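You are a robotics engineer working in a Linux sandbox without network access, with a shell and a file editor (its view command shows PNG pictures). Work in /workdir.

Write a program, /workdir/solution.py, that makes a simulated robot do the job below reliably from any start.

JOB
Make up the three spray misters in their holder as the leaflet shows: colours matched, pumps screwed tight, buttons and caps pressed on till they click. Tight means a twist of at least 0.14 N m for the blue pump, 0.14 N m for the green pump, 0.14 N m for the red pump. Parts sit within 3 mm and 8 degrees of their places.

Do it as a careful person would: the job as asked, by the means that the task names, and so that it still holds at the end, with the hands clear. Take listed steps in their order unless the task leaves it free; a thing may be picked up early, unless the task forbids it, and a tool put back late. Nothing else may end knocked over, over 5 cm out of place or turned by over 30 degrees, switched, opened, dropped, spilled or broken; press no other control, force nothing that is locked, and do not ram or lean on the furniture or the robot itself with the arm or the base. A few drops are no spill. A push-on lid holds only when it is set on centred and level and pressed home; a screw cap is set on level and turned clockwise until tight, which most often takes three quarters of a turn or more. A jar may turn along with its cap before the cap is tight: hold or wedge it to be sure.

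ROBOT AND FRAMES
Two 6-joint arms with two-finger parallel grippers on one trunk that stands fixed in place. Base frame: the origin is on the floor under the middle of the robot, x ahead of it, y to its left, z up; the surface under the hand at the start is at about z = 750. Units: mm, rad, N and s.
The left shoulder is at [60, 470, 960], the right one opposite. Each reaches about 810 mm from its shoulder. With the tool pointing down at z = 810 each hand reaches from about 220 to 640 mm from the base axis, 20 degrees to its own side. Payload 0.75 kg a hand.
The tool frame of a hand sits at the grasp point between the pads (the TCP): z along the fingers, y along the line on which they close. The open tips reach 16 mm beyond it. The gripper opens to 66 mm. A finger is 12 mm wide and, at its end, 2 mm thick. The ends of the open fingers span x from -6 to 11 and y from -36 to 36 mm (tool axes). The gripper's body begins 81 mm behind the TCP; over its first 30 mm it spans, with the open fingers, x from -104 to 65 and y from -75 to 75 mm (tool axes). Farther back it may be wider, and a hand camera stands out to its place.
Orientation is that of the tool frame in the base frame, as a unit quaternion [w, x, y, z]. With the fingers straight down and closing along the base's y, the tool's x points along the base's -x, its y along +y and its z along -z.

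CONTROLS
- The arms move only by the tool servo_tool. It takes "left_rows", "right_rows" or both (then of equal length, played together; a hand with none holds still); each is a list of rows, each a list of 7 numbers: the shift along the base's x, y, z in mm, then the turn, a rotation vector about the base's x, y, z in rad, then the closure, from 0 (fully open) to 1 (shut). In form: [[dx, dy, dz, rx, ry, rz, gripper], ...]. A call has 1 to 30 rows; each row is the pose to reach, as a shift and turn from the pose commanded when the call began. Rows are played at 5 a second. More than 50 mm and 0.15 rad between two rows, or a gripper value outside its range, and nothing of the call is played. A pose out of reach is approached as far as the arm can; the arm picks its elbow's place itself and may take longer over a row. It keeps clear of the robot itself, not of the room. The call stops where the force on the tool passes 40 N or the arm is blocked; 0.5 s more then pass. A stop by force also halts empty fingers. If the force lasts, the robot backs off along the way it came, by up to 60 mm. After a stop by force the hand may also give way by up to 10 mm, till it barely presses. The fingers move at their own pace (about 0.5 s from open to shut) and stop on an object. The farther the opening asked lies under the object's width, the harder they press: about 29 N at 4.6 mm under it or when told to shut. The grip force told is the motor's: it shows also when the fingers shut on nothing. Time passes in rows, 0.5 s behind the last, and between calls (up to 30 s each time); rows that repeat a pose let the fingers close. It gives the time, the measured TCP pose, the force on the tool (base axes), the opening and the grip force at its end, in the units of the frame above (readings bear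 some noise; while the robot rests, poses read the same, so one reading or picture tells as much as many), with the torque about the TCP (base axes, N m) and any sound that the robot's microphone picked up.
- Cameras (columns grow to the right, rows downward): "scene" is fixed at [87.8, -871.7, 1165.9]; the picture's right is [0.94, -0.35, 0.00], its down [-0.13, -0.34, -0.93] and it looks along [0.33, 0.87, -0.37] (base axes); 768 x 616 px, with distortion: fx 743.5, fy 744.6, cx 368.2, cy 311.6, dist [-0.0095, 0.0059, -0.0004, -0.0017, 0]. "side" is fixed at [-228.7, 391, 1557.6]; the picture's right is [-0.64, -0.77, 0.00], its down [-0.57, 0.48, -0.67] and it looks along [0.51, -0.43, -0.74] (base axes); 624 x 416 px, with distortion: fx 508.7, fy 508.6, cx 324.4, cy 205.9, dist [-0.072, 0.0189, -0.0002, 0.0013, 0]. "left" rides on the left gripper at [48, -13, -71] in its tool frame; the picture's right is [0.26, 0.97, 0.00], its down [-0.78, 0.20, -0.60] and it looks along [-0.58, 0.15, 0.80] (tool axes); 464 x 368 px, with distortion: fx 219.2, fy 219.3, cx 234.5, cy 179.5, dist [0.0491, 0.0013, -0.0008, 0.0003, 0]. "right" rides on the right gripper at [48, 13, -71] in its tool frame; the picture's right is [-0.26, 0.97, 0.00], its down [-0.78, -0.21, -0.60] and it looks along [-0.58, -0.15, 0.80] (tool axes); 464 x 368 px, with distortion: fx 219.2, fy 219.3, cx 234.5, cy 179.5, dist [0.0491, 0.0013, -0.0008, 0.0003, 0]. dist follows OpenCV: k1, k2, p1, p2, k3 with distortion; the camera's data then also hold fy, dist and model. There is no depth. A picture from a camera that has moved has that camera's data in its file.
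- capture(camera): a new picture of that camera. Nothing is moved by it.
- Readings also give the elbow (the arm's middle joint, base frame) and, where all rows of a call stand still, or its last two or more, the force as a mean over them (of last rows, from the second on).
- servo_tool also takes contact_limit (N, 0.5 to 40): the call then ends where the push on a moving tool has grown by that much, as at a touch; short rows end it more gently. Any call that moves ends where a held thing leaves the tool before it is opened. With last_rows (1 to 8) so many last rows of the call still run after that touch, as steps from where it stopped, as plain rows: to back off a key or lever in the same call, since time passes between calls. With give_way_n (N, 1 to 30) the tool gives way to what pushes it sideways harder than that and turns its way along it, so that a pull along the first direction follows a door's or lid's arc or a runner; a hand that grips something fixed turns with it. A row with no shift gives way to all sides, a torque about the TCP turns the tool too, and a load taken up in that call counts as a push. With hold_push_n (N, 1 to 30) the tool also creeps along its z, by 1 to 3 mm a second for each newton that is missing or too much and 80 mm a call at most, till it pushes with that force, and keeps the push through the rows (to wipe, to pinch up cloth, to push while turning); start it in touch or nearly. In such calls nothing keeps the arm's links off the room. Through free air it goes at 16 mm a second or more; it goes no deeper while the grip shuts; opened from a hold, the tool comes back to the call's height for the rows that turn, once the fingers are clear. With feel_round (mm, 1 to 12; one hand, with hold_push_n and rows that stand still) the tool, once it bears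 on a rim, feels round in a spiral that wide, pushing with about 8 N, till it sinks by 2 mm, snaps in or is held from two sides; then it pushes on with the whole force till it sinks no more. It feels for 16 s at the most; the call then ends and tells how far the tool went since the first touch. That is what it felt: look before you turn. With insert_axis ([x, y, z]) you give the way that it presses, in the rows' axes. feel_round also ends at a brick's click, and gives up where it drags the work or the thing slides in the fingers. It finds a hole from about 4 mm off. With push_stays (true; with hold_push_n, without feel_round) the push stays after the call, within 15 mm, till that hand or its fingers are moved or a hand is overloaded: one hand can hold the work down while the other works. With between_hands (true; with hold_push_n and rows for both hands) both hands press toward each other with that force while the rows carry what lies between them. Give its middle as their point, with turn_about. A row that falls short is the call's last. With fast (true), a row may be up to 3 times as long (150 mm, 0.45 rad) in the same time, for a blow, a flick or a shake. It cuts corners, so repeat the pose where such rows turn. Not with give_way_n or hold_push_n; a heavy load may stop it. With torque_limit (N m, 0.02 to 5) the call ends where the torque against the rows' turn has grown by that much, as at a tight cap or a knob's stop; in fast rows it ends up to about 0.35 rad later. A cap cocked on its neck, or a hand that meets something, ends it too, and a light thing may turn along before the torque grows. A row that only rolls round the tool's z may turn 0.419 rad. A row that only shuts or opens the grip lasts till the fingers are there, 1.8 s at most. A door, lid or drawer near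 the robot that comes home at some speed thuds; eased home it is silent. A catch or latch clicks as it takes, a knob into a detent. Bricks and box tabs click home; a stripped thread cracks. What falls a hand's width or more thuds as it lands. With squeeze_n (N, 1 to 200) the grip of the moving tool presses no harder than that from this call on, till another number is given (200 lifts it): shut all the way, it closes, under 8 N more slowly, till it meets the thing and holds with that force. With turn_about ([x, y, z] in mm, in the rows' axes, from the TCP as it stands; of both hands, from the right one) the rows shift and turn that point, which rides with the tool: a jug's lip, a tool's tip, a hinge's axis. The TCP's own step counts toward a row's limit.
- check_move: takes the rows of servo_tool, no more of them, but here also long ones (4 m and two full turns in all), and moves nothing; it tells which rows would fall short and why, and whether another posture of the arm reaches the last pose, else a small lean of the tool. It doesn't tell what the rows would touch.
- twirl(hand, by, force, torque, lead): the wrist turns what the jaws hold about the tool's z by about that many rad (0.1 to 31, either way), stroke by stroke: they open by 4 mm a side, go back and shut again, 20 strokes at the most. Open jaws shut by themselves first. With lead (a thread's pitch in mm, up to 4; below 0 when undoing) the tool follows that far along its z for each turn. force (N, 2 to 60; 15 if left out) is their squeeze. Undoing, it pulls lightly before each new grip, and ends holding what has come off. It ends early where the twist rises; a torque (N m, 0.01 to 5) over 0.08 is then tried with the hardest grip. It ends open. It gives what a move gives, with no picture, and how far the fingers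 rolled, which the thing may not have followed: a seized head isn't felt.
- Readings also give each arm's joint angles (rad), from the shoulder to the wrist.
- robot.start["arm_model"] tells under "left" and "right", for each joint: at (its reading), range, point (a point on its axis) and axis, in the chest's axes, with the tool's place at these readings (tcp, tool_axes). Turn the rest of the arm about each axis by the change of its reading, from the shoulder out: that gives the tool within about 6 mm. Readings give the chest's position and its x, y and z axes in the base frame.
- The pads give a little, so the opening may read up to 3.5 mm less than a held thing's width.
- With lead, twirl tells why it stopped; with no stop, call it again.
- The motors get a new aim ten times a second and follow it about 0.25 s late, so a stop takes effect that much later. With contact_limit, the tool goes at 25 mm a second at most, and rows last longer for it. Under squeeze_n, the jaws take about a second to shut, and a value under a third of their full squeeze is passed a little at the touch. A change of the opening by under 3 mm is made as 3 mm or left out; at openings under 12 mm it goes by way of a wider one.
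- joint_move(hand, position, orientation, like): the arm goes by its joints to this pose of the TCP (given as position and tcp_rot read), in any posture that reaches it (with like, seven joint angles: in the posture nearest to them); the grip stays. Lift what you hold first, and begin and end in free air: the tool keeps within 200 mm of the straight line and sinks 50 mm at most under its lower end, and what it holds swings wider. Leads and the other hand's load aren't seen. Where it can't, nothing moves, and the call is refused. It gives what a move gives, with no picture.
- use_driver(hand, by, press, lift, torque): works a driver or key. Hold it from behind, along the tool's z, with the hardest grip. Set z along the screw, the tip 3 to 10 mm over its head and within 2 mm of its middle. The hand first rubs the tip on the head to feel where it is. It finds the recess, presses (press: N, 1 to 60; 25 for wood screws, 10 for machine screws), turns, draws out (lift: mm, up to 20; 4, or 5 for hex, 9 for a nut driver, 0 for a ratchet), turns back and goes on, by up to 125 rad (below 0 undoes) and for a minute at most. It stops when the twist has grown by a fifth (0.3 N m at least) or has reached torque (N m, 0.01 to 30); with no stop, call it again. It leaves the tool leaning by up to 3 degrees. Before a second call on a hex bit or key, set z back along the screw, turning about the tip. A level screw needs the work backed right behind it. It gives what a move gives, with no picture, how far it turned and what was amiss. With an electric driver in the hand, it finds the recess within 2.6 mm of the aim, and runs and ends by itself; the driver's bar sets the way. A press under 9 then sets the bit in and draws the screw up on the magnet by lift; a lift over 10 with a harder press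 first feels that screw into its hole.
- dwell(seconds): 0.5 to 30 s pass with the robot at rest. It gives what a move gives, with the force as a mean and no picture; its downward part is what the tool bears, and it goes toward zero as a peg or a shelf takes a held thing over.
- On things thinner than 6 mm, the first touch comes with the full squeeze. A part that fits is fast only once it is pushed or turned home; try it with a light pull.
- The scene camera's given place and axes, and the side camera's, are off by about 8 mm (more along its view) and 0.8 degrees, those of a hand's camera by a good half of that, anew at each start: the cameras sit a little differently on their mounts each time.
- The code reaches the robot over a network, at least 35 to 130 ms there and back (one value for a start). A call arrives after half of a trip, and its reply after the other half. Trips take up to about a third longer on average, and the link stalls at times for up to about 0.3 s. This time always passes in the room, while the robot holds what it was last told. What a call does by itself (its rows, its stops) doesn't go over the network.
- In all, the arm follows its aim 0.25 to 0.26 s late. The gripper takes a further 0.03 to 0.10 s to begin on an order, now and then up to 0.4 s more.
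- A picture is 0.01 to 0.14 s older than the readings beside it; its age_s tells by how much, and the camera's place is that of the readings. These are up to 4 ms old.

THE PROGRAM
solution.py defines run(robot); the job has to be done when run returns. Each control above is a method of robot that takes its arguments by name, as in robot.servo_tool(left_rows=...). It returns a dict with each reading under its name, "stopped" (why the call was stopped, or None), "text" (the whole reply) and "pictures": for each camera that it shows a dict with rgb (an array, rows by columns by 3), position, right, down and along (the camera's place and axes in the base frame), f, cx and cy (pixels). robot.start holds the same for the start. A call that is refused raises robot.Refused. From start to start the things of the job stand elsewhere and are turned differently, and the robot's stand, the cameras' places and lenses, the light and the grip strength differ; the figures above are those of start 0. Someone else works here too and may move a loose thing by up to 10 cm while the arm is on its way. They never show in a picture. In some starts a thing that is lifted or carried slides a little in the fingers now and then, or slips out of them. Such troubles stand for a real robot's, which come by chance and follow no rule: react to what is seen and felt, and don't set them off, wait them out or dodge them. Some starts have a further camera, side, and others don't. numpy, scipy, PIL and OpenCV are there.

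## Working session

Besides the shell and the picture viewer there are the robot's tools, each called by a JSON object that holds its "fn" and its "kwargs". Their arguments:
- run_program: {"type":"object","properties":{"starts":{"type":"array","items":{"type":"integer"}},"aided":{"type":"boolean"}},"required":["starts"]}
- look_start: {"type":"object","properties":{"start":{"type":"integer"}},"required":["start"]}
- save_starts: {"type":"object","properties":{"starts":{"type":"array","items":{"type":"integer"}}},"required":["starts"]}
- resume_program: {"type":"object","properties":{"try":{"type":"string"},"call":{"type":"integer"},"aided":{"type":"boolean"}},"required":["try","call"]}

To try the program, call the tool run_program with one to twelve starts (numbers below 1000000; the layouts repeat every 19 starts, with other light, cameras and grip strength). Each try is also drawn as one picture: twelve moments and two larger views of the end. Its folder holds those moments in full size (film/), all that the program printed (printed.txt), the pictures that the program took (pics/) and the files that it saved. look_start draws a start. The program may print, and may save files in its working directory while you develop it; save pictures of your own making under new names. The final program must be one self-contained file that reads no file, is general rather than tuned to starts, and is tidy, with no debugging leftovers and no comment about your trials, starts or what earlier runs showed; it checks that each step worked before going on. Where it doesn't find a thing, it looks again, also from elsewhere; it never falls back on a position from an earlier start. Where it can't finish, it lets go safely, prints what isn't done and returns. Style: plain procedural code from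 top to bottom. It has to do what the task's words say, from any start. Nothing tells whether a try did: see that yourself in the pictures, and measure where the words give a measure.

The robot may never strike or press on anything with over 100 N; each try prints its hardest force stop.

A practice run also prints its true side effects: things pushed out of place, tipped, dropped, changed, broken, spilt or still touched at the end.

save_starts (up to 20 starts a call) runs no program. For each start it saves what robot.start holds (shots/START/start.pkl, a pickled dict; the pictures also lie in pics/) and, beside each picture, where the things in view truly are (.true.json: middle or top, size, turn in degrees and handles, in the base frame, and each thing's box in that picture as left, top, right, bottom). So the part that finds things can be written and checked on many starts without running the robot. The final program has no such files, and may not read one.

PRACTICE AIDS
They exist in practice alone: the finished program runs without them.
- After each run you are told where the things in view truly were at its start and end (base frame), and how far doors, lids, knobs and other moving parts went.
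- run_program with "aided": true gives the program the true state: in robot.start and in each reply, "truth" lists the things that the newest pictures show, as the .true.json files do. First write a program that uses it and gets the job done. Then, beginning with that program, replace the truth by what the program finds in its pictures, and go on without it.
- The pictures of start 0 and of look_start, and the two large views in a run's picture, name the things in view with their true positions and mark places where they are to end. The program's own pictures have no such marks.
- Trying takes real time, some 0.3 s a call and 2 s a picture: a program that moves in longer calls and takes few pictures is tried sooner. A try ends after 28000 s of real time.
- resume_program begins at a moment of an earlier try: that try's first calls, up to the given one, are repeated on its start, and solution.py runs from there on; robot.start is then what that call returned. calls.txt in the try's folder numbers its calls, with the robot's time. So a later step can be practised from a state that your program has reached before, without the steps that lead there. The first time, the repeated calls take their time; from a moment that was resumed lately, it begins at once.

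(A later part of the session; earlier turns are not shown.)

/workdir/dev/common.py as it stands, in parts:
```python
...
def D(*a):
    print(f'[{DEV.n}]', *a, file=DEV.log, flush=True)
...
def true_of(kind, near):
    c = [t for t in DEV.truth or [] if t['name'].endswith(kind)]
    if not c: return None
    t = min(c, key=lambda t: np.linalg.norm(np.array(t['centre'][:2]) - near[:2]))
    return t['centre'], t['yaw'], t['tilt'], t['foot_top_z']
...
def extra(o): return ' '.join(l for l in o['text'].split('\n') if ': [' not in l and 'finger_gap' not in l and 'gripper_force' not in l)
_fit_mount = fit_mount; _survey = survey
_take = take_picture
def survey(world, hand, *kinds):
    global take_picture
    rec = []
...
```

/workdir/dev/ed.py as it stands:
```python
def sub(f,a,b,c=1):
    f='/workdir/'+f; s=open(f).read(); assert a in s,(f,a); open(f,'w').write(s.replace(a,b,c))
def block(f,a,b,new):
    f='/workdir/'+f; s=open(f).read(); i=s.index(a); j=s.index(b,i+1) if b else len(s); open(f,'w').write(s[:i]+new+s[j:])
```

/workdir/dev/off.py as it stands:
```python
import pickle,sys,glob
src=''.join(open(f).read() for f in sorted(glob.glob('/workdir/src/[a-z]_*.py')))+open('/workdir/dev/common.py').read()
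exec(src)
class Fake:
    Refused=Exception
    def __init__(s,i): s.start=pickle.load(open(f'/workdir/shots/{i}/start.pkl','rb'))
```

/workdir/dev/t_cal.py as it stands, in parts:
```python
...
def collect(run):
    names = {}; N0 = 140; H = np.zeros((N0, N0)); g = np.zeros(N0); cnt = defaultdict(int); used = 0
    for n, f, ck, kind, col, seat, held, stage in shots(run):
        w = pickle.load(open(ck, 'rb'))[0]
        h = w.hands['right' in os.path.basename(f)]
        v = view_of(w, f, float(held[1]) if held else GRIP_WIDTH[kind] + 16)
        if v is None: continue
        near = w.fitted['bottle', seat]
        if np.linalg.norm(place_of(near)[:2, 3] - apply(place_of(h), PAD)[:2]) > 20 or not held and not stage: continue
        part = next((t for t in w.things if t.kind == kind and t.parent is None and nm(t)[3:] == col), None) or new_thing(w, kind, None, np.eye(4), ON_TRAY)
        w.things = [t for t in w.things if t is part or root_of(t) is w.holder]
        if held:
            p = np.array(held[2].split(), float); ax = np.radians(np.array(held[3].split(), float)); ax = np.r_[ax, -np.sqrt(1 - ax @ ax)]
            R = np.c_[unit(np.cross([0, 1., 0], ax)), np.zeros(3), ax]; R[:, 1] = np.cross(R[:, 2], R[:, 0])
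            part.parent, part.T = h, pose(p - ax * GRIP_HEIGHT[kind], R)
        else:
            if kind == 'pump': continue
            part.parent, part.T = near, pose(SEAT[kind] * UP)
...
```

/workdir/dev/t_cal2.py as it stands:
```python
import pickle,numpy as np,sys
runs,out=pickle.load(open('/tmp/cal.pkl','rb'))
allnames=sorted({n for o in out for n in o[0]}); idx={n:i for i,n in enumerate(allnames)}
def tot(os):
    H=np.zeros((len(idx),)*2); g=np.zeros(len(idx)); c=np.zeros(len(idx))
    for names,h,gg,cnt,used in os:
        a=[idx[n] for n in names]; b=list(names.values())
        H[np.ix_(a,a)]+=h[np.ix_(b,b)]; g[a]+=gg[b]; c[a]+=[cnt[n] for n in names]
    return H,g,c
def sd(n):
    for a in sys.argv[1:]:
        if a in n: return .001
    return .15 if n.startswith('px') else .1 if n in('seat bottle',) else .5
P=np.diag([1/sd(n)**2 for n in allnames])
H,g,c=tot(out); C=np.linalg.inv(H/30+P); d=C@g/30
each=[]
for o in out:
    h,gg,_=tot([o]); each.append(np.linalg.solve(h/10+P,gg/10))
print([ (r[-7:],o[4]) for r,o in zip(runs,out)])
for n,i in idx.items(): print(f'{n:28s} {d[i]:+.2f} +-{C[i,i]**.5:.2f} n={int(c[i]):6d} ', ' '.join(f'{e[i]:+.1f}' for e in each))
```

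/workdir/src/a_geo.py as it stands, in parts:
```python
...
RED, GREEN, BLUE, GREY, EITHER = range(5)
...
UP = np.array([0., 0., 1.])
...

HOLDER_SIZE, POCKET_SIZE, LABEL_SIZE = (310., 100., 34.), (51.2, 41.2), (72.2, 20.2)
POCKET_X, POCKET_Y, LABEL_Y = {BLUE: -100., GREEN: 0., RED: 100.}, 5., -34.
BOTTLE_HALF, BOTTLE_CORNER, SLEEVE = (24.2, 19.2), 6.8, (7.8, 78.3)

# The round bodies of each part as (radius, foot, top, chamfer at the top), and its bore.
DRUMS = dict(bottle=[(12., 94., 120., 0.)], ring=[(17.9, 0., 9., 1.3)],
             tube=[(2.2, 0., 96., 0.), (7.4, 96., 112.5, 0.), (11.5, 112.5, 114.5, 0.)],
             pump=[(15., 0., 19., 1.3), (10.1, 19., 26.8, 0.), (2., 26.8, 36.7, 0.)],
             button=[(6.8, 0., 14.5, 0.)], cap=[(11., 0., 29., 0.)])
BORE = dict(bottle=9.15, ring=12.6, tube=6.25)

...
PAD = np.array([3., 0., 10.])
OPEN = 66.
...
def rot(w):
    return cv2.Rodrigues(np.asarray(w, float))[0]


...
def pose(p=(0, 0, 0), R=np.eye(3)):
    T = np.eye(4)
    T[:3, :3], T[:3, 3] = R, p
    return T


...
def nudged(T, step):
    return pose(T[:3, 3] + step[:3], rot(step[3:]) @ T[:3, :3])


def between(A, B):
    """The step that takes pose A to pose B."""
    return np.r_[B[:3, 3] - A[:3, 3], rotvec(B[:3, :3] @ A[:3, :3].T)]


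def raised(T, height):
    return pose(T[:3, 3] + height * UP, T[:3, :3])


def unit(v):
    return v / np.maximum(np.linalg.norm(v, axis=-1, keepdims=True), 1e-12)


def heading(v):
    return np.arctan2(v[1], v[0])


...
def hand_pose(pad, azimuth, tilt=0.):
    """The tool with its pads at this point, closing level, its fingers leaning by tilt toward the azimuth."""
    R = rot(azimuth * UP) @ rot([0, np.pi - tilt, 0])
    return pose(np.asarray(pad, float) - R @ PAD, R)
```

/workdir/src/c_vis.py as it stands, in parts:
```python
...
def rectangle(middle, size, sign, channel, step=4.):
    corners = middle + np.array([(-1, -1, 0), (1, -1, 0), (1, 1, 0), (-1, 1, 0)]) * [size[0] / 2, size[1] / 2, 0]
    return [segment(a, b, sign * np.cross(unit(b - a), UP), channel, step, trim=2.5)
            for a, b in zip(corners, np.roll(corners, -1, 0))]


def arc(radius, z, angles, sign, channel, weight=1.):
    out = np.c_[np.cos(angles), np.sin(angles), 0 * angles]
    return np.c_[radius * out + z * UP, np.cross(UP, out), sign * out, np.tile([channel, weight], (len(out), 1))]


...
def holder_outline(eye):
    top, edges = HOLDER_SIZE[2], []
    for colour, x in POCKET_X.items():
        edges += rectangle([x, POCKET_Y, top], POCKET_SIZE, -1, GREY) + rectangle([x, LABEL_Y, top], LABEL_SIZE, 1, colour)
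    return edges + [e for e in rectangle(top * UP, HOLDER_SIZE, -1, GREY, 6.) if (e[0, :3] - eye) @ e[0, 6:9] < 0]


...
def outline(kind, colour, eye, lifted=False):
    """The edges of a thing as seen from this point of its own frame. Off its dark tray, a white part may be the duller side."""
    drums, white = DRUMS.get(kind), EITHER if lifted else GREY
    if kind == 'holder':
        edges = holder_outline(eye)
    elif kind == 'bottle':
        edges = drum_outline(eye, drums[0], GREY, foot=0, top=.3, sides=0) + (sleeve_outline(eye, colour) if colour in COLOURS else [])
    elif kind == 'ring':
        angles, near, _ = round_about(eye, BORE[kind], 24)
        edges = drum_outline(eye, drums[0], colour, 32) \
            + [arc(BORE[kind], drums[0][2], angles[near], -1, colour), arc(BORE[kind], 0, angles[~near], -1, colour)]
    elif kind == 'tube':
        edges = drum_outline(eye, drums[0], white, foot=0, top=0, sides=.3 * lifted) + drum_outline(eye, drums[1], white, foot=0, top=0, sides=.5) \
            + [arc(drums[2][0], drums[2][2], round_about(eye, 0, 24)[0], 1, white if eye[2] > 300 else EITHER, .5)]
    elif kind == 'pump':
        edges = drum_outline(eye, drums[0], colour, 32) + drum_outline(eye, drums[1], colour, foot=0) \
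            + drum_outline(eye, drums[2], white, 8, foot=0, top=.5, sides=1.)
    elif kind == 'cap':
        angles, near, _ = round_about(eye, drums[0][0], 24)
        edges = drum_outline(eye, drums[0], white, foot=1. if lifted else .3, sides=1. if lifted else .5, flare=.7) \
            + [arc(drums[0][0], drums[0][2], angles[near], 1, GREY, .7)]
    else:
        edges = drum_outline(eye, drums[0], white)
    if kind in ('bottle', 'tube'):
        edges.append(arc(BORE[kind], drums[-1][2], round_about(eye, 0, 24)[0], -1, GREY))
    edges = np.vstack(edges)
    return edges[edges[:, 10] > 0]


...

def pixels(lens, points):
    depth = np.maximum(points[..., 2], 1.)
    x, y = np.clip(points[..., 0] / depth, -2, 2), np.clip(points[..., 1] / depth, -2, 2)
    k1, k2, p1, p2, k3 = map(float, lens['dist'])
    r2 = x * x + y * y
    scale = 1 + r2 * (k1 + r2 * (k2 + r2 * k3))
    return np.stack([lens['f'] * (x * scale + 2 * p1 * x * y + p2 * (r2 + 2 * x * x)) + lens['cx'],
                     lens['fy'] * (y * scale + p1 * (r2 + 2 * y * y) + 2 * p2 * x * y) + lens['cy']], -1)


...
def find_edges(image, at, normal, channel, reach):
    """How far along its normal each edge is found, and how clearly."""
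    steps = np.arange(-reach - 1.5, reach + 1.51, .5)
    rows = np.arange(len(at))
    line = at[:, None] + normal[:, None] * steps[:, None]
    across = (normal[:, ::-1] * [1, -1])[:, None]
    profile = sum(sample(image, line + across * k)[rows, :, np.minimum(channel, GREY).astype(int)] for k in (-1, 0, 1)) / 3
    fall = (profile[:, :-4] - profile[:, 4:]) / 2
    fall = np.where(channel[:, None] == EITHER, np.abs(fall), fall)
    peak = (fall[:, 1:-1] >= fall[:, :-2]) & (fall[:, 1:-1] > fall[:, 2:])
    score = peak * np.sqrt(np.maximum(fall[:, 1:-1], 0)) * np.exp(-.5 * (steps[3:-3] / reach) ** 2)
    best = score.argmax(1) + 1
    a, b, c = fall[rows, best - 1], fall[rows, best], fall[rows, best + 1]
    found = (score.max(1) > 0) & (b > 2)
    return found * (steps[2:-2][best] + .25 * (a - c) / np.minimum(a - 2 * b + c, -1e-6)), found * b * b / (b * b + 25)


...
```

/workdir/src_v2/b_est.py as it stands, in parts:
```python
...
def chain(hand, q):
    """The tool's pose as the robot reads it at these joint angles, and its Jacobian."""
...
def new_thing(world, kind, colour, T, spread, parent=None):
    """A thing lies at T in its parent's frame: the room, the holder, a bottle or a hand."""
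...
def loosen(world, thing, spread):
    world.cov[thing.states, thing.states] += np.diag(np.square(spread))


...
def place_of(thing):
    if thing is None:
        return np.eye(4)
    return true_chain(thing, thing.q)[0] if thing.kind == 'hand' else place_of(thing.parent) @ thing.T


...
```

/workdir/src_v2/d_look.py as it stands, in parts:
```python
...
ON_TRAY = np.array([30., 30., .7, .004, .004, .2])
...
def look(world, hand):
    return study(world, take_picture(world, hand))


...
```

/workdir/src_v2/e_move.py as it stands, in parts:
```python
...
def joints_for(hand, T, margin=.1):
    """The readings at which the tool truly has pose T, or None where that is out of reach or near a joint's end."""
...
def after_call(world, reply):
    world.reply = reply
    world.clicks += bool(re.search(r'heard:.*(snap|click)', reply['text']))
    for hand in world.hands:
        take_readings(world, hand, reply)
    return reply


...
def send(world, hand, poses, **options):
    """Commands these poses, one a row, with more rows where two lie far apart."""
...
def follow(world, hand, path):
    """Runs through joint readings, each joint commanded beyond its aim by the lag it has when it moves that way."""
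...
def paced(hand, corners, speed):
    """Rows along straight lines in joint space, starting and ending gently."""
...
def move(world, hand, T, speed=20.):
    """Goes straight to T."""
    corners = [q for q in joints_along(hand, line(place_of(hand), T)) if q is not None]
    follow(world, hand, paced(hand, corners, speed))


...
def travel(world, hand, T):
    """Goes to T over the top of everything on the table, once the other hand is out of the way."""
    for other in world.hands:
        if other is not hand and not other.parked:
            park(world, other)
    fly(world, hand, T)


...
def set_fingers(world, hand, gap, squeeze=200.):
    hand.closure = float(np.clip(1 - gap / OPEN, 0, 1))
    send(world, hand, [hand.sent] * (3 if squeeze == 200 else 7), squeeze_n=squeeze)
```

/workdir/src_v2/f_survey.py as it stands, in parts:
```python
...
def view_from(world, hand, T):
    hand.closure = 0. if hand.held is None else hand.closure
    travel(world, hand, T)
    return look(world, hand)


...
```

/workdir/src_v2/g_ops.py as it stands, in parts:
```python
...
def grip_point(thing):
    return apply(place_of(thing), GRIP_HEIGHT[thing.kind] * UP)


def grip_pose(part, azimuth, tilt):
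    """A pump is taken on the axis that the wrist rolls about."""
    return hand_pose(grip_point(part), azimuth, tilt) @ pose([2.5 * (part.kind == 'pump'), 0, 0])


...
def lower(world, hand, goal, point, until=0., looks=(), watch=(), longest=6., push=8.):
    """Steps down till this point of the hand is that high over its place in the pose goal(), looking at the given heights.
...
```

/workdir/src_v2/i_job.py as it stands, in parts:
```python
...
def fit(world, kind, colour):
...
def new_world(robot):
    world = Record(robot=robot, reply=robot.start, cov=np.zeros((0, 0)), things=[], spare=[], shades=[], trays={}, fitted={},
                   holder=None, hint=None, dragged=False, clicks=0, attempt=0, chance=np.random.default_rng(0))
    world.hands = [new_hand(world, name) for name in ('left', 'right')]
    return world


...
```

```bash
cd /workdir; python - <<'E'
exec(open('/workdir/dev/ed.py').read())
sub('dev/t_cal.py',"new_thing(w, kind, None, np.eye(4), ON_TRAY)","new_thing(w, kind, 'RGB'.index(col) if col else None, np.eye(4), ON_TRAY)")
E
time OMP_NUM_THREADS=1 python dev/t_cal.py runs/017_start{1,3,7,14,15,19,27} && python dev/t_cal2.py
```

```text
[('_start1', 44), ('_start3', 23), ('_start7', 14), ('start14', 31), ('start15', 57), ('start19', 67), ('start27', 13)]
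bottle (12.0,120.0) r        -0.13 +-0.18 n=   518  -0.1 -0.1 -0.0 -0.1 -0.2 -0.1 -0.1
bottle (12.0,120.0) z        -0.05 +-0.42 n=   518  -0.0 -0.0 -0.0 -0.0 -0.1 -0.0 -0.1
bottle (9.1,120.0) r         +0.02 +-0.25 n=    49  -0.0 -0.1 +0.0 -0.1 +0.0 -0.0 +0.1
bottle (9.1,120.0) z         +0.02 +-0.44 n=    49  +0.0 +0.0 -0.0 -0.0 +0.0 -0.0 -0.0
bottle (9.2,120.0) r         +0.03 +-0.09 n=  1171  +0.0 -0.1 -0.1 -0.0 +0.0 +0.0 +0.1
bottle (9.2,120.0) z         +0.00 +-0.33 n=  1171  -0.0 -0.0 -0.2 -0.1 -0.1 +0.1 -0.1
button (6.8,0.0) r           +0.18 +-0.22 n=   383  +0.2 +0.0 +0.0 +0.0 +0.1 +0.2 +0.0
button (6.8,0.0) z           +0.00 +-0.44 n=   383  -0.1 +0.0 +0.0 +0.0 +0.1 -0.0 +0.0
button (6.8,14.5) r          -0.00 +-0.29 n=   197  -0.1 +0.0 +0.0 +0.0 +0.0 +0.0 +0.0
button (6.8,14.5) z          -0.02 +-0.44 n=   197  +0.0 +0.0 +0.0 +0.0 -0.0 -0.1 +0.0
button side r7               +0.25 +-0.23 n=    69  +0.3 +0.0 +0.0 +0.0 +0.1 +0.3 +0.0
cap (11.0,29.0) r            -0.01 +-0.19 n=   437  +0.0 +0.0 +0.0 +0.0 +0.0 -0.0 +0.0
cap (11.0,29.0) z            +0.02 +-0.44 n=   437  +0.0 +0.0 +0.0 +0.0 -0.0 +0.1 +0.0
cap (11.7,0.0) r             -0.11 +-0.26 n=   225  +0.0 +0.0 +0.0 +0.0 -0.1 -0.1 +0.0
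cap (11.7,0.0) z             +0.02 +-0.46 n=   225  +0.0 +0.0 +0.0 +0.0 +0.1 -0.1 +0.0
cap side r11                 +0.19 +-0.22 n=    74  +0.0 +0.0 +0.0 +0.0 +0.2 +0.2 +0.0
cap side r12                 -0.09 +-0.22 n=    87  +0.0 +0.0 +0.0 +0.0 -0.1 -0.1 +0.0
label dy                     +0.05 +-0.05 n= 15354  -0.2 -0.2 +0.1 +0.1 -0.1 +0.1 +0.1
label x                      -0.12 +-0.08 n=  3637  -0.1 -0.0 +0.0 -0.1 -0.0 -0.0 -0.1
label y                      -0.14 +-0.05 n= 11717  -0.1 +0.1 -0.1 -0.1 -0.0 -0.1 -0.1
label z                      +0.55 +-0.18 n= 15354  +0.3 +0.1 -0.1 +0.4 +0.5 +0.5 +0.0
pocket x                     -0.03 +-0.10 n=  3943  -0.0 -0.0 +0.0 -0.0 -0.1 +0.0 +0.1
pocket y                     +0.16 +-0.09 n=  4727  +0.0 +0.0 +0.2 +0.1 -0.1 +0.2 +0.2
pump (10.1,26.8) r           -0.27 +-0.21 n=   418  -0.3 +0.0 +0.0 -0.1 -0.4 -0.1 +0.0
pump (10.1,26.8) z           -0.07 +-0.35 n=   418  +0.0 +0.0 +0.0 -0.2 +0.1 -0.2 +0.0
pump (15.0,0.0) r            +0.11 +-0.31 n=    79  +0.2 +0.0 +0.0 -0.0 +0.0 +0.2 +0.0
pump (15.0,0.0) z            -0.09 +-0.48 n=    79  -0.1 +0.0 +0.0 -0.0 -0.1 -0.0 +0.0
pump (15.0,17.7) r           -0.06 +-0.13 n=   666  +0.0 +0.0 +0.0 +0.1 -0.1 +0.0 +0.0
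pump (15.0,17.7) z           +0.11 +-0.38 n=   666  +0.2 +0.0 +0.0 +0.1 +0.1 -0.0 +0.0
pump (2.0,36.7) r            +0.04 +-0.27 n=   168  +0.0 +0.0 +0.0 -0.0 +0.1 +0.0 +0.0
pump (2.0,36.7) z            +0.16 +-0.41 n=   168  +0.1 +0.0 +0.0 +0.1 +0.2 +0.2 +0.0
pump side r10                -0.14 +-0.36 n=     8  -0.1 +0.0 +0.0 +0.0 -0.2 +0.0 +0.0
pump side r15                +0.11 +-0.14 n=   209  +0.0 +0.0 +0.0 -0.0 +0.1 +0.3 +0.0
pump side r2                 -0.01 +-0.09 n=   290  -0.0 +0.0 +0.0 +0.0 -0.0 +0.0 +0.0
px colour                    +0.16 +-0.06 n= 33124  +0.1 +0.1 +0.1 +0.1 +0.1 +0.1 +0.1
px either                    +0.06 +-0.13 n=  3541  +0.0 +0.0 +0.0 +0.0 +0.0 +0.1 +0.0
px grey                      +0.12 +-0.09 n= 24185  +0.0 +0.1 +0.0 +0.0 +0.1 +0.1 -0.0
rim x                        +0.04 +-0.12 n=  2546  -0.1 +0.0 -0.0 -0.1 -0.1 +0.0 -0.0
rim y                        +0.03 +-0.09 n=  9705  -0.1 -0.1 -0.2 -0.1 -0.1 +0.1 -0.2
rim z                        -0.54 +-0.22 n= 12251  -0.3 -0.4 +0.0 -0.3 -0.2 -0.4 +0.1
ring (12.6,0.0) r            +0.07 +-0.11 n=   926  +0.0 +0.4 +0.1 +0.3 +0.1 +0.1 +0.1
ring (12.6,0.0) z            +1.11 +-0.34 n=   926  +0.8 +0.6 +0.7 +0.7 +0.8 +0.7 +0.6
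ring (12.6,9.0) r            +0.18 +-0.10 n=  1861  +0.1 +0.3 +0.3 +0.3 +0.1 +0.2 +0.1
ring (12.6,9.0) z            -0.21 +-0.33 n=  1861  -0.1 +0.1 +0.1 +0.0 -0.2 -0.1 +0.0
ring (16.6,9.0) r            -0.13 +-0.38 n=   262  +0.0 -0.2 -0.3 -0.1 -0.0 +0.0 +0.0
ring (16.6,9.0) z            -0.13 +-0.39 n=   262  +0.0 -0.2 -0.3 -0.1 -0.0 +0.0 +0.0
ring (17.9,0.0) r            -0.43 +-0.11 n=  2908  -0.3 -0.3 -0.1 -0.3 -0.4 -0.3 -0.1
ring (17.9,0.0) z            -0.89 +-0.33 n=  2908  -0.7 -0.5 -0.4 -0.6 -0.7 -0.7 -0.3
ring (17.9,7.7) r            -0.30 +-0.10 n=  2148  -0.2 -0.3 -0.1 -0.2 -0.3 -0.2 -0.1
ring (17.9,7.7) z            +0.11 +-0.30 n=  2148  -0.0 -0.1 -0.1 -0.1 +0.2 +0.1 -0.3
ring side r18                -0.24 +-0.09 n=  1138  -0.1 -0.3 -0.3 -0.2 -0.2 -0.1 -0.1
seat bottle                  -0.00 +-0.10 n=  8885  +0.0 +0.0 -0.0 -0.0 -0.0 +0.0 -0.0
seat button                  -0.01 +-0.46 n=   284  -0.1 +0.0 +0.0 +0.0 +0.1 -0.1 +0.0
seat cap                     +0.05 +-0.47 n=   219  +0.0 +0.0 +0.0 +0.0 +0.1 +0.1 +0.0
seat pump                    +0.12 +-0.41 n=   890  +0.2 +0.0 +0.0 +0.0 +0.3 -0.1 +0.0
seat ring                    +0.18 +-0.41 n=  5781  +0.1 +0.1 +0.0 +0.1 -0.0 +0.1 +0.0
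seat tube                    +0.08 +-0.47 n=   572  +0.1 -0.0 +0.0 -0.0 +0.0 +0.1 +0.0
sleeve corner                -0.14 +-0.36 n=  3984  -0.1 -0.2 -0.2 -0.3 -0.2 -0.2 -0.2
sleeve top                   -0.10 +-0.41 n=  3163  +0.1 +0.1 +0.1 +0.1 -0.1 +0.1 +0.1
sleeve x                     -0.07 +-0.13 n=  4843  -0.0 +0.0 -0.1 +0.1 -0.2 +0.1 +0.1
sleeve y                     -0.13 +-0.12 n=  6288  -0.1 -0.0 -0.2 +0.0 -0.2 -0.1 -0.1
tube (11.5,114.5) r          +0.06 +-0.15 n=   752  +0.1 +0.1 +0.0 +0.1 +0.1 +0.1 +0.0
tube (11.5,114.5) z          -0.07 +-0.31 n=   752  -0.0 -0.2 -0.1 -0.1 -0.0 -0.1 +0.0
tube (6.2,114.5) r           +0.03 +-0.08 n=  1253  +0.0 -0.0 -0.0 -0.0 +0.0 +0.0 +0.0
tube (6.2,114.5) z           +0.08 +-0.31 n=  1253  +0.1 +0.1 +0.1 +0.1 +0.0 +0.1 +0.0
tube (6.3,114.5) r           +0.03 +-0.16 n=   105  +0.1 -0.0 -0.0 -0.0 +0.0 +0.0 +0.0
tube (6.3,114.5) z           +0.06 +-0.34 n=   105  +0.0 +0.1 +0.0 +0.1 +0.0 +0.0 +0.0
tube side r2                 -0.15 +-0.12 n=  1025  -0.2 -0.1 +0.1 -0.1 -0.3 -0.1 +0.0
tube side r7                 +0.15 +-0.37 n=     2  -0.0 +0.0 +0.0 +0.1 +0.2 +0.0 +0.0
real	0m9.843s
user	0m18.200s
sys	0m0.749s
```

```bash
cd /workdir; python - <<'E'
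exec(open('/workdir/dev/ed.py').read())
sub('src/a_geo.py',"ring=[(17.9, 0., 9., 1.3)]","ring=[(17.65, 0., 9.2, 1.3)]")
sub('src/a_geo.py',"ring=12.6","ring=12.7")
sub('src/c_vis.py',"arc(BORE[kind], 0, angles[~near], -1, colour)","arc(BORE[kind], 2., angles[~near], -1, colour)")
sub('src/c_vis.py',"rectangle([x, LABEL_Y, top], LABEL_SIZE","rectangle([x, LABEL_Y, top + .5], LABEL_SIZE")
sub('src/c_vis.py',"rectangle(top * UP, HOLDER_SIZE, -1","rectangle((top - .5) * UP, HOLDER_SIZE, -1")
sub('src/a_geo.py',"(51.2, 41.2), (72.2, 20.2)","(51.2, 41.4), (72., 20.)")
sub('src/a_geo.py',"(24.2, 19.2), 6.8","(24.1, 19.1), 6.7")
sub('src/a_geo.py',"button=[(6.8, 0., 14.5, 0.)]","button=[(7., 0., 14.5, .3)]")
sub('src/a_geo.py',"(10.1, 19., 26.8, 0.)","(10., 19., 26.8, .3)")
sub('src/c_vis.py',"return found * (steps[2:-2][best] + .25 * (a - c) / np.minimum(a - 2 * b + c, -1e-6)), found","return found * (steps[2:-2][best] + .25 * (a - c) / np.minimum(a - 2 * b + c, -1e-6) - GLARE * (channel != EITHER)), found")
sub('src/c_vis.py',"def pixels(lens","# A bright side spills over its edge by so many pixels.\nGLARE = .14\n\n\ndef pixels(lens")
E
OMP_NUM_THREADS=1 python dev/t_cal.py runs/017_start{1,3,7,14,15,19,27,2} && python dev/t_cal2.py | awk '$(NF-10)+0>0.11 || $(NF-10)+0<-0.11 || $(NF-11)+0>0.11 || $(NF-11)+0<-0.11 || /ring/'
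```

```text
[('_start1', 44), ('_start3', 23), ('_start7', 14), ('start14', 31), ('start15', 57), ('start19', 67), ('start27', 13), ('_start2', 9)]
bottle (12.0,120.0) r        -0.15 +-0.18 n=   448  -0.1 -0.1 -0.1 -0.1 -0.2 -0.1 -0.1 -0.1
button side r7               +0.16 +-0.21 n=    72  +0.2 +0.0 +0.0 +0.0 +0.1 +0.2 +0.0 +0.0
cap side r11                 +0.21 +-0.22 n=    74  +0.0 +0.0 +0.0 +0.0 +0.2 +0.2 +0.0 +0.0
label z                      +0.12 +-0.17 n= 15889  -0.0 -0.1 -0.2 -0.0 +0.1 +0.1 -0.1 +0.1
pump (10.0,26.5) r           -0.19 +-0.22 n=   334  -0.2 +0.0 +0.0 -0.0 -0.2 -0.1 +0.0 +0.0
pump (15.0,0.0) r            +0.14 +-0.30 n=    80  +0.2 +0.0 +0.0 -0.0 +0.1 +0.2 +0.0 +0.0
pump side r10                -0.12 +-0.37 n=     8  -0.1 +0.0 +0.0 +0.0 -0.2 +0.0 +0.0 +0.0
pump side r15                +0.14 +-0.14 n=   226  +0.0 +0.0 +0.0 -0.0 +0.1 +0.4 +0.0 +0.0
ring (12.7,2.0) r            +0.01 +-0.10 n=  1317  +0.0 +0.1 -0.1 +0.1 -0.0 +0.1 -0.0 -0.2
ring (12.7,2.0) z            -0.03 +-0.29 n=  1317  -0.1 +0.0 +0.2 -0.1 -0.2 -0.2 -0.1 -0.4
ring (12.7,9.2) r            +0.06 +-0.09 n=  1954  -0.0 +0.2 +0.2 +0.2 -0.0 +0.1 -0.1 -0.2
ring (12.7,9.2) z            -0.16 +-0.32 n=  1954  -0.0 +0.0 +0.0 -0.0 -0.2 -0.1 +0.0 -0.1
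ring (16.3,9.2) r            +0.08 +-0.38 n=   289  +0.0 +0.1 -0.0 +0.2 +0.2 +0.0 +0.0 +0.2
ring (16.3,9.2) z            +0.12 +-0.37 n=   289  +0.0 +0.1 -0.0 +0.2 +0.2 +0.0 +0.0 +0.2
ring (16.4,9.2) r            +0.05 +-0.46 n=     6  +0.0 +0.0 +0.0 +0.1 +0.0 +0.0 +0.0 +0.1
ring (16.4,9.2) z            +0.07 +-0.44 n=     6  +0.0 +0.0 +0.0 +0.1 +0.0 +0.0 +0.0 +0.1
ring (17.6,0.0) r            -0.32 +-0.10 n=  2953  -0.3 -0.2 -0.1 -0.2 -0.4 -0.3 -0.2 -0.2
ring (17.6,0.0) z            -0.63 +-0.31 n=  2953  -0.5 -0.4 -0.4 -0.5 -0.5 -0.5 -0.2 -0.1
ring (17.6,7.9) r            -0.16 +-0.10 n=  2116  -0.0 -0.1 +0.0 -0.1 -0.2 -0.1 +0.0 +0.0
ring (17.6,7.9) z            +0.47 +-0.28 n=  2116  +0.4 +0.2 +0.1 +0.3 +0.5 +0.6 +0.2 +0.1
ring (17.7,0.0) r            -0.15 +-0.22 n=    92  -0.1 -0.1 -0.1 -0.1 -0.1 -0.1 -0.1 -0.1
ring (17.7,0.0) z            -0.06 +-0.46 n=    92  -0.0 -0.0 +0.0 -0.0 +0.0 -0.0 +0.0 +0.0
ring (17.7,7.9) r            -0.05 +-0.24 n=    83  +0.1 -0.0 +0.0 -0.0 -0.1 -0.0 +0.1 +0.0
ring (17.7,7.9) z            +0.14 +-0.43 n=    83  +0.1 +0.0 +0.0 +0.0 +0.1 +0.2 +0.1 +0.0
ring side r18                -0.09 +-0.09 n=  1139  -0.0 -0.1 -0.2 -0.1 -0.1 -0.0 -0.1 -0.1
seat pump                    +0.14 +-0.41 n=   909  +0.3 +0.0 +0.0 +0.0 +0.4 -0.1 +0.0 +0.0
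seat ring                    +0.16 +-0.40 n=  5846  +0.0 +0.1 +0.1 +0.1 -0.0 +0.1 +0.0 +0.0
sleeve top                   -0.12 +-0.41 n=  3242  -0.0 +0.0 +0.1 +0.1 -0.1 +0.1 +0.1 +0.0
tube side r2                 -0.15 +-0.12 n=  1006  -0.2 -0.1 +0.1 -0.1 -0.3 -0.1 +0.0 +0.0
tube side r7                 +0.20 +-0.36 n=     3  +0.1 +0.0 +0.0 +0.1 +0.3 +0.0 +0.0 +0.0
```

```bash
cd /workdir; python - <<'E'
exec(open('/workdir/dev/ed.py').read())
sub('src/a_geo.py',"ring=[(17.65, 0., 9.2, 1.3)]","ring=[(17.5, 0., 9.5, .7)]")
sub('src/a_geo.py',"ring=12.7","ring=12.75")
sub('src/a_geo.py',"bottle=[(12., 94.","bottle=[(11.9, 94.")
sub('src/a_geo.py',"(10., 19., 26.8, .3)","(9.9, 19., 26.8, .3)")
sub('src/a_geo.py',"(2.2, 0., 96., 0.)","(2.1, 0., 96., 0.)")
sub('src/c_vis.py',"arc(BORE[kind], 2., angles[~near]","arc(BORE[kind], 2.4, angles[~near]")
E
OMP_NUM_THREADS=1 python dev/t_cal.py runs/017_start{1,3,7,14,15,19,27,2} && python dev/t_cal2.py | grep -e ^ring -e "seat ring" -e ^px
```

```text
px colour                    +0.08 +-0.06 n= 34670  +0.0 +0.0 +0.1 +0.1 +0.0 +0.0 +0.1 +0.0
px either                    +0.06 +-0.13 n=  3764  +0.0 +0.0 +0.0 +0.0 +0.0 +0.1 +0.0 +0.0
px grey                      +0.04 +-0.09 n= 24934  -0.0 +0.0 +0.0 -0.0 +0.0 +0.0 -0.0 +0.0
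ring (12.7,2.4) r            +0.03 +-0.25 n=   103  -0.1 +0.1 -0.1 +0.1 -0.1 +0.1 +0.0 -0.1
ring (12.7,2.4) z            +0.00 +-0.40 n=   103  -0.0 +0.1 +0.1 +0.0 +0.0 -0.1 -0.0 -0.1
ring (12.7,9.5) r            +0.03 +-0.19 n=   164  -0.1 +0.1 +0.0 +0.1 -0.0 +0.0 -0.1 -0.1
ring (12.7,9.5) z            -0.08 +-0.41 n=   164  +0.0 -0.0 -0.0 -0.1 -0.0 -0.0 +0.0 -0.0
ring (12.8,2.4) r            -0.01 +-0.11 n=  1226  -0.0 +0.1 -0.1 +0.1 -0.0 +0.0 -0.1 -0.2
ring (12.8,2.4) z            +0.05 +-0.29 n=  1226  -0.0 +0.1 +0.2 -0.0 -0.1 -0.0 -0.1 -0.2
ring (12.8,9.5) r            +0.01 +-0.10 n=  1790  -0.1 +0.2 +0.1 +0.1 -0.1 +0.0 -0.1 -0.2
ring (12.8,9.5) z            -0.14 +-0.31 n=  1790  -0.0 +0.0 +0.0 -0.0 -0.2 -0.0 +0.0 -0.1
ring (16.8,9.5) r            -0.02 +-0.38 n=   298  +0.0 -0.0 -0.1 +0.1 +0.1 +0.0 +0.0 +0.2
ring (16.8,9.5) z            +0.06 +-0.37 n=   298  +0.0 +0.0 -0.1 +0.1 +0.1 +0.0 +0.0 +0.2
ring (17.5,0.0) r            -0.24 +-0.10 n=  3054  -0.2 -0.2 -0.1 -0.2 -0.3 -0.2 -0.1 -0.1
ring (17.5,0.0) z            -0.39 +-0.30 n=  3054  -0.3 -0.2 -0.2 -0.3 -0.3 -0.3 -0.1 +0.1
ring (17.5,8.8) r            -0.11 +-0.10 n=  2191  +0.0 -0.1 +0.0 -0.0 -0.1 -0.1 +0.0 +0.0
ring (17.5,8.8) z            +0.24 +-0.28 n=  2191  +0.2 +0.0 -0.1 +0.1 +0.3 +0.4 +0.0 +0.1
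ring side r17                +0.06 +-0.29 n=    38  +0.1 +0.0 +0.0 -0.0 +0.1 +0.1 +0.0 +0.0
ring side r18                +0.01 +-0.09 n=  1078  +0.1 -0.0 -0.1 +0.0 -0.0 +0.1 +0.0 +0.0
seat ring                    +0.08 +-0.40 n=  5834  -0.0 +0.1 +0.1 +0.1 -0.1 +0.0 +0.0 +0.0
```

```bash
cd /workdir; grep -e "DRAG " -e HOLDER -e DRAGGING -e plan runs/017_start32/log.txt | head -48 | cut -c1-190; cat dev/t_map.py dev/t_drag.py dev/t_lay.py
```

```text
[22] DRAG left [ 476.5   99.3 -105.9] [ 346.5   19.3 -117.4] 16 16 [506.4  46.2] [-3.  37.8 36. ]
[43] DRAGGING 25.1 [ 476.6   98.8 -106. ] to [ 446.5   99.3 -105.9] [ 4.2 -3.2  1.7] ([474.0, 96.0, 767.0], -105.0, 0, [750.0, 784.0])
[48] HOLDER [ 453.8  109.3 -103.6] ([449.0, 107.0, 767.0], -103.0, 0, [750.0, 784.0])
[48] DRAG left [ 453.8  109.3 -103.6] [323.8  49.3 -75. ] 14 14 [455.7  43.8] [ 3.  37.8 36. ]
[67] DRAGGING 25.1 [ 453.5  110.1 -103.5] to [ 443.8  109.3 -103.6] [-8.9  7.   3.5] ([449.0, 107.0, 767.0], -103.0, 0, [750.0, 784.0])
[72] HOLDER [ 449.1  113.  -103.4] ([445.0, 110.0, 767.0], -103.0, 0, [750.0, 784.0])
[72] DRAG left [ 449.1  113.  -103.4] [ 339.1   13.  -114.8] 14 14 [442.2  40.6] [ 3.  37.8 36. ]
[90] DRAGGING 25.1 [ 449.   113.3 -103.3] to [ 439.1  113.  -103.4] [ 3.9 -3.5  7.3] ([445.0, 110.0, 767.0], -103.0, 0, [750.0, 784.0])
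[95] HOLDER [ 441.7  118.2 -102.7] ([438.0, 115.0, 767.0], -102.0, 0, [750.0, 784.0])
[95] DRAG left [ 441.7  118.2 -102.7] [321.7  48.2 -79.8] 13 13 [423.   45.3] [ 3.  37.8 36. ]
[113] DRAGGING 25.1 [ 441.8  118.4 -102.7] to [ 411.7  118.2 -102.7] [-7.4  6.5  1.4] ([438.0, 115.0, 767.0], -102.0, 0, [750.0, 784.0])
[118] HOLDER [ 419.4  126.4 -102.7] ([415.0, 123.0, 767.0], -102.0, 0, [750.0, 784.0])
[118] DRAG left [ 419.4  126.4 -102.7] [ 339.4   16.4 -114.2] 12 12 [269.9  42.5] [ 3.  37.8 36. ]
[138] DRAGGING 25.1 [ 419.3  126.7 -102.7] to [ 399.4  106.4 -102.7] [ 2.4 -2.   2.4] ([415.0, 123.0, 767.0], -102.0, 0, [750.0, 784.0])
[143] HOLDER [ 403.7  115.4 -103.3] ([400.0, 112.0, 767.0], -103.0, 0, [750.0, 784.0])
[143] DRAG left [ 403.7  115.4 -103.3] [313.7  45.4 -80.4] 10 10 [256.3  42.3] [ 3.  37.8 36. ]
[161] DRAGGING 25.1 [ 403.7  115.7 -103.4] to [ 373.7  105.4 -103.3] [ 2.  -2.7  2.1] ([400.0, 112.0, 767.0], -103.0, 0, [750.0, 784.0])
[166] HOLDER [ 379.7  112.2 -104.3] ([376.0, 108.0, 767.0], -104.0, 0, [750.0, 784.0])
[166] DRAG left [ 379.7  112.2 -104.3] [ 329.7   12.2 -110. ] 11 11 [217.5  37.1] [ 3.  37.8 36. ]
[184] DRAGGING 25.1 [ 379.8  112.5 -104.3] to [ 379.7  102.2 -104.3] [-2.9  3.7  1.8] ([376.0, 108.0, 767.0], -104.0, 0, [750.0, 784.0])
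[189] HOLDER [ 378.9  109.8 -104.5] ([375.0, 106.0, 767.0], -104.0, 0, [750.0, 784.0])
[189] DRAG left [ 378.9  109.8 -104.5] [ 328.9    9.8 -110.3] 11 11 [219.4  35.7] [ 3.  37.8 36. ]
[209] DRAGGING 25.1 [ 379.   109.9 -104.5] to [ 378.9   99.8 -104.5] [ 0.1 -1.1  4.9] ([375.0, 106.0, 767.0], -104.0, 0, [750.0, 784.0])
[214] HOLDER [ 378.9  109.6 -104.6] ([375.0, 106.0, 767.0], -104.0, 0, [750.0, 784.0])
[214] DRAG left [ 378.9  109.6 -104.6] [ 328.9    9.6 -110.3] 11 11 [219.6  35.6] [ 3.  37.8 36. ]
[234] DRAGGING 25.1 [ 378.8  109.7 -104.5] to [ 378.9   99.6 -104.6] [ 0.6 -2.2  4.4] ([375.0, 106.0, 767.0], -104.0, 0, [750.0, 784.0])
[239] HOLDER [ 378.6  107.6 -104.4] ([375.0, 103.0, 767.0], -104.0, 0, [750.0, 784.0])
[239] DRAG left [ 378.6  107.6 -104.4] [ 328.6    7.6 -110.1] 11 11 [222.8  34.4] [ 3.  37.8 36. ]
[258] DRAGGING 25.1 [ 378.6  107.7 -104.4] to [ 378.6   97.6 -104.4] [-4.3  5.5  5.7] ([375.0, 103.0, 767.0], -104.0, 0, [750.0, 784.0])
[263] HOLDER [ 378.7  106.3 -104.4] ([375.0, 102.0, 767.0], -104.0, 0, [750.0, 784.0])
[263] DRAG left [ 378.7  106.3 -104.4] [ 328.7    6.3 -110.1] 11 11 [225.1  33.7] [ 3.  37.8 36. ]
[281] DRAGGING 25.1 [ 378.8  106.3 -104.4] to [ 378.7   96.3 -104.4] [-0.2 -0.5  2.6] ([375.0, 102.0, 767.0], -104.0, 0, [750.0, 784.0])
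[286] HOLDER [ 378.6  105.2 -104.3] ([375.0, 101.0, 767.0], -104.0, 0, [750.0, 784.0])
[286] DRAG left [ 378.6  105.2 -104.3] [ 338.6   15.2 -115.8] 10 10 [226.7  41.7] [ 3.  37.8 36. ]
[305] DRAGGING 25.1 [ 378.7  105.5 -104.3] to [ 378.6   75.2 -104.3] [-1.   0.8  2.4] ([375.0, 101.0, 767.0], -104.0, 0, [750.0, 784.0])
[310] HOLDER [ 381.7   88.3 -105. ] ([378.0, 84.0, 767.0], -104.0, 0, [750.0, 784.0])
[310] plan botR 0 left [-6.4  0. ]
[358] DRAG left [ 381.5   87.9 -105.1] [ 331.5    7.9 -110.8] 9 9 [214.4  35.5] [ 3.  37.8 36. ]
[375] DRAGGING 25.1 [ 381.7   88.1 -105.1] to [ 361.5   67.9 -110.8] [-6.6  6.7  1.1] ([378.0, 84.0, 767.0], -104.0, 0, [750.0, 784.0])
[382] HOLDER [ 380.2   85.9 -105.8] ([377.0, 83.0, 767.0], -105.0, 0, [750.0, 784.0])
[382] DRAG left [ 380.2   85.9 -105.8] [ 330.2   -4.1 -111.5] 11 11 [205.9  28.9] [ 3.  37.8 36. ]
[399] DRAGGING 25.1 [ 380.5   86.5 -105.8] to [ 370.2   75.9 -105.8] [-2.9  4.6  2.6] ([377.0, 83.0, 767.0], -105.0, 0, [750.0, 784.0])
[404] HOLDER [ 376.9   84.4 -104. ] ([373.0, 81.0, 767.0], -103.0, 0, [750.0, 784.0])
[404] DRAG left [ 376.9   84.4 -104. ] [ 326.9   14.4 -109.7] 9 9 [198.9  37.5] [ 3.  37.8 36. ]
[423] DRAGGING 25.1 [ 377.1   84.6 -104. ] to [ 356.9   74.4 -104. ] [-1.1  1.1  4.8] ([373.0, 81.0, 767.0], -103.0, 0, [750.0, 784.0])
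[428] HOLDER [ 372.8   85.6 -102.3] ([369.0, 82.0, 767.0], -102.0, 0, [750.0, 784.0])
[428] DRAG left [ 372.8   85.6 -102.3] [312.8  45.6 -79.4] 7 7 [197.7  41.8] [ 3.  37.8 36. ]
[447] DRAGGING 25.1 [ 373.1   85.7 -102.4] to [342.8  75.6 -90.9] [ 1.8 -1.8  3.7] ([369.0, 82.0, 767.0], -102.0, 0, [750.0, 784.0])
exec(open('/workdir/dev/off.py').read())
ims=[]
for d in sys.argv[1:]:
    w=restore(Fake(0),f'/workdir/runs/{d}/ck_survey.pkl')
    sh=np.sort(np.nan_to_num(w.shades,nan=-1.),0);c=(sh>=0).sum(0)
    for k in (c//3, c*2//3):
        s=np.take_along_axis(sh,(len(sh)-1-k)[None],0)[0]
        im=cv2.applyColorMap(np.clip((s-60)*1.6,0,255).astype('uint8'),cv2.COLORMAP_JET)
        im=cv2.resize(im,None,fx=3,fy=3,interpolation=cv2.INTER_NEAREST)
        ims.append(np.ascontiguousarray(im[::-1,::-1]))
cv2.imwrite('/workdir/v/a.png',np.vstack([np.hstack(ims[i:i+2]) for i in range(0,len(ims),2)]))
exec(open('/workdir/dev/off.py').read())
DEV.log=sys.stdout
ims=[]
for d in sys.argv[1:]:
    w=restore(Fake(0),f'/workdir/runs/{d}/ck_survey.pkl'); t=time.time()
    if not hasattr(w,'trays'): w.trays={k:np.mean(v,0) for k,v in w.homes.items() if v}; w.first_place=holder_place(w)
    room,edge=free_table(w)
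    im=cv2.merge([np.clip(128+room*4,0,255).astype('uint8')]*3); im[...,2][room<0]=160
    im=cv2.resize(im,None,fx=3,fy=3,interpolation=cv2.INTER_NEAREST)
    for cost,col in (cost_for_work,(0,160,0)),(cost_for_leaving,(255,0,0)):
      for it in range(5):
        c=cost(w,holder_place(w)[None])[0]
        way=plan_way(w,cost) if c>=100 else []
        hold=plan_hold(w,way) if len(way) else None
        print(d,cost.__name__,holder_place(w)*[1,1,57.3],round(c),len(way),hold and (hold[0].name,hold[1][:3,3],hold[3]),'edge',edge,round(time.time()-t,1),[np.linalg.norm(pockets_at(holder_place(w)[None])[0]-h.shoulder[:2],axis=1).round().tolist() for h in w.hands])
        if not hold: break
        for p in [way[0],*way[:hold[3]][:0:-4]]:
            P=apply(holder_pose(p),[[-155,-50,0],[155,-50,0],[155,50,0],[-155,50,0]])
            if cost is cost_for_work or (p==way[hold[3]-1]).all(): cv2.polylines(im,[(((P[:,:2]-GRID[0,0,:2])/5+.5)*3)[:,::-1].round().astype('int32')],True,col,1)
        w.holder.T=holder_pose(way[hold[3]-1])
    ims.append(np.ascontiguousarray(im[::-1,::-1])); cv2.putText(ims[-1],d,(5,15),0,.5,(0,255,255))
while len(ims)%3: ims.append(ims[0]*0)
cv2.imwrite('/workdir/v/a.png',np.vstack([np.hstack(ims[i:i+3]) for i in range(0,len(ims),3)]))
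exec(open('/workdir/dev/off.py').read())
import json
for i in range(19):
    th={}
    for f in glob.glob(f'/workdir/shots/{i}/pics/*.true.json'):
        for t in json.load(open(f))['things']: th.setdefault(t['name'],[]).append(t)
    h=th['bottle holder'][0]; T=pose(h['centre'],rot(np.radians(h['yaw'])*UP))
    P=apply(T,[(x,5,0) for x in (-100,0,100)])[:,:2]
    L=np.linalg.norm(P-[60,470],axis=1); R=np.linalg.norm(P-[60,-470],axis=1)
    far=lambda ks,s:max(np.linalg.norm(np.array(t['centre'][:2])-s) for k,v in th.items() if any(x in k for x in ks) and 'holder' not in k for t in v)
    mid=lambda k0:np.mean([t['centre'][:2] for k,v in th.items() if k.endswith(k0) for t in v],0).round()
    print(i,h['centre'][:2],h['yaw'],'L',L.round(),'R',R.round(),'need',np.minimum(L,R).max().round(),'| botL',round(far(['bottle'],[60,470])),'tubR',round(far(['tube'],[60,-470])),mid('bottle'),mid('pump'))
```

```bash
cd /workdir; cat build.sh; grep CHECKP runs/017_start19/log.txt | tr '\n' ' '; cat > dev/m4.py <<'E'
RESUME='/workdir/runs/017_start19/ck_pump1.pkl'
def tq(world, hand): return np.array(world.reply[hand.name + '_ft_torque']) * 100
def roll(world, hand, angle, rate, **options):
    send(world, hand, [hand.sent @ pose([0, 0, 0], rot(a * UP)) for a in np.linspace(0, angle, int(abs(angle) / rate) + 2)[1:]], **options)
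def screw_tight(world, pump):
    hand = world.hands[1]
    azimuth = heading(grip_point(pump) - hand.shoulder) + 1.9
    def goal(): return grip_pose(pump, azimuth, 0.)
    view_from(world, hand, raised(goal(), 35))
    tight = 0
    for k in range(7):
        hand.closure = 1 - 46 / OPEN
        lower(world, hand, goal, PAD, looks=[14, 6])
        D('AT', between(goal(), place_of(hand)) * [1, 1, 1, 57, 57, 57], hand.q * 10, tq(world, hand))
        set_fingers(world, hand, 0)
        q0 = hand.q.copy(); lag = between(chain(hand, hand.q)[0], hand.sent)
        try:
            for half in range(4):
                roll(world, hand, .95, .1, torque_limit=.22)
                D('ROLLED', (hand.q - q0) * 10, hand.gap, hand.force, tq(world, hand))
        except Setback as s:
            D('STOP', (hand.q - q0) * 10, hand.gap, hand.force, tq(world, hand)); tight += 1
            look(world, hand); D(true_of('pump', grip_point(pump)), true_of('holder', np.zeros(3)))
            send(world, hand, [nudged(hand.sent, lag * [1, 1, 1, 1, 1, 0])] * 3)
            D('HELD', (hand.q - q0) * 10, hand.gap, hand.force, tq(world, hand))
            if tight == 2:
              for i in range(8):
                send(world, hand, [hand.sent @ pose(R=rot(.03 * UP))] * 3)
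                D('MORE', (hand.q - q0) * 100, hand.gap, hand.force, tq(world, hand))
                if abs(tq(world, hand)[2]) > 33: break
              look(world, hand); D(true_of('pump', grip_point(pump)), true_of('holder', np.zeros(3)))
        set_fingers(world, hand, 46)
        D('OPEN', (hand.q - q0) * 10, place_of(hand)[:3, 3] - goal()[:3, 3], tq(world, hand))
        move(world, hand, raised(place_of(hand), 20), 10.)
        loosen(world, pump, [0, 0, 2., 0, 0, 0]); look(world, hand)
        if tight == 2: break
        follow(world, hand, paced(hand, [joints_for(hand, raised(goal(), 20))], 30.)); look(world, hand)
        D('PUMP', pump.T[:3, 3], true_of('pump', grip_point(pump)), true_of('holder', np.zeros(3)))
def main(robot):
    world = new_world(robot)
    fit(world, 'pump', 1)
    hand = world.hands[1]
    travel(world, hand, hand_pose([380, -60, 1010], .8))
    out = unit((place_of(hand)[:3, 3] - hand.shoulder) * [1, 1, 0])
    def raw(ds):
        r = after_call(world, world.robot.servo_tool(right_rows=[[*(out * d), 0, 0, 0, 0] for d in ds]))
        D('RAW', ds, r['stopped'], extra(r), (np.array(r['right_position']) - p0) @ out, hand.q[2] * 10)
    p0 = np.array(world.reply['right_position'])
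    raw([0, 0]); raw([10, 20, 30, 20, 10, 0]); raw([0, 0]); raw([20, 40, 60, 40, 20, 0]); raw([0, 0]); raw([-20, -40]); raw([20, 40]); raw([20, 40, 60]); raw([-20, -40, -60]); raw([30, 60, 90, 120, 90, 60, 30, 0]); raw([-30, -60])
E
./build.sh m4
```

```text
#!/bin/bash
# usage: build.sh [dev-main]
cd /workdir
if [ -z "$1" ]; then cat src/[a-z]_*.py > solution.py; else cat src/[a-z]_*.py dev/common.py dev/$1.py > solution.py; fi
python -c "import ast;ast.parse(open('/workdir/solution.py').read())"
[22] CHECKPOINT survey [22] CHECKPOINT bottle0 [101] CHECKPOINT bottle1 [143] CHECKPOINT bottle2 [208] CHECKPOINT ring0 [303] CHECKPOINT ring1 [349] CHECKPOINT ring2 [392] CHECKPOINT tube2 [449] CHECKPOINT tube1 [504] CHECKPOINT tube0 [560] CHECKPOINT pump2 [675] CHECKPOINT pump1 [903] CHECKPOINT pump0 [1010] CHECKPOINT button2 [1101] CHECKPOINT button1 [1141] CHECKPOINT button0 [1180] CHECKPOINT cap2 [1235] CHECKPOINT cap1 [1282] CHECKPOINT cap0 
```

{"fn": "resume_program", "kwargs": {"try": "017_start19", "call": 675, "aided": true}}

```text
start 19: the program ran to its end; ended at 1055 s after 177 calls; force stops 0; side effects: none; picture: runs/018_start19/film.png
truly, at the start (base frame, mm): bottle holder middle [334.0, -25.0, 767.0], turned -71.0 degrees; blue bottle middle [417.0, 227.0, 814.0], turned -85.0 degrees; blue neck ring middle [322.0, 308.0, 758.0], turned -93.0 degrees; dip tube middle [437.0, -297.0, 818.0], turned -89.0 degrees; green bottle middle [426.0, 378.0, 814.0], turned -99.0 degrees; green neck ring middle [318.0, 238.0, 758.0], turned -93.0 degrees; dip tube middle [439.0, -357.0, 818.0], turned -89.0 degrees; red bottle middle [421.0, 302.0, 814.0], turned -90.0 degrees; red neck ring middle [326.0, 378.0, 758.0], turned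 -93.0 degrees; dip tube middle [440.0, -417.0, 818.0], turned -89.0 degrees; blue pump middle [382.0, -288.0, 772.0], turned -89.0 degrees; spray button middle [334.0, -290.0, 761.0], turned -89.0 degrees; dust cap middle [291.0, -313.0, 769.0], turned -89.0 degrees; green pump middle [386.0, -428.0, 772.0], turned -89.0 degrees; spray button middle [336.0, -350.0, 761.0], turned -89.0 degrees; dust cap middle [292.0, -373.0, 769.0], turned -89.0 degrees
truly, at the end (base frame, mm): bottle holder middle [334.0, -25.0, 767.0], turned -71.0 degrees; blue bottle middle [305.0, 70.0, 822.0], turned -71.0 degrees; blue neck ring middle [306.0, 70.0, 860.0], turned -145.0 degrees; dip tube middle [306.0, 70.0, 827.0], turned -35.0 degrees; green bottle middle [339.0, -23.0, 822.0], turned -73.0 degrees; green neck ring middle [339.0, -24.0, 860.0], turned -120.0 degrees; dip tube middle [338.0, -24.0, 827.0], turned -53.0 degrees; red bottle middle [371.0, -117.0, 822.0], turned -69.0 degrees; red neck ring middle [372.0, -118.0, 860.0], turned -151.0 degrees; dip tube middle [371.0, -118.0, 827.0], turned -50.0 degrees; blue pump middle [305.0, 70.0, 886.0], turned -43.0 degrees; spray button middle [333.0, -290.0, 761.0], turned -89.0 degrees; dust cap middle [290.0, -313.0, 769.0], turned -89.0 degrees; green pump middle [339.0, -23.0, 886.0], turned -44.0 degrees; spray button middle [335.0, -350.0, 761.0], turned -89.0 degrees; dust cap middle [291.0, -373.0, 769.0], turned -89.0 degrees
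calls 852 real 245
```

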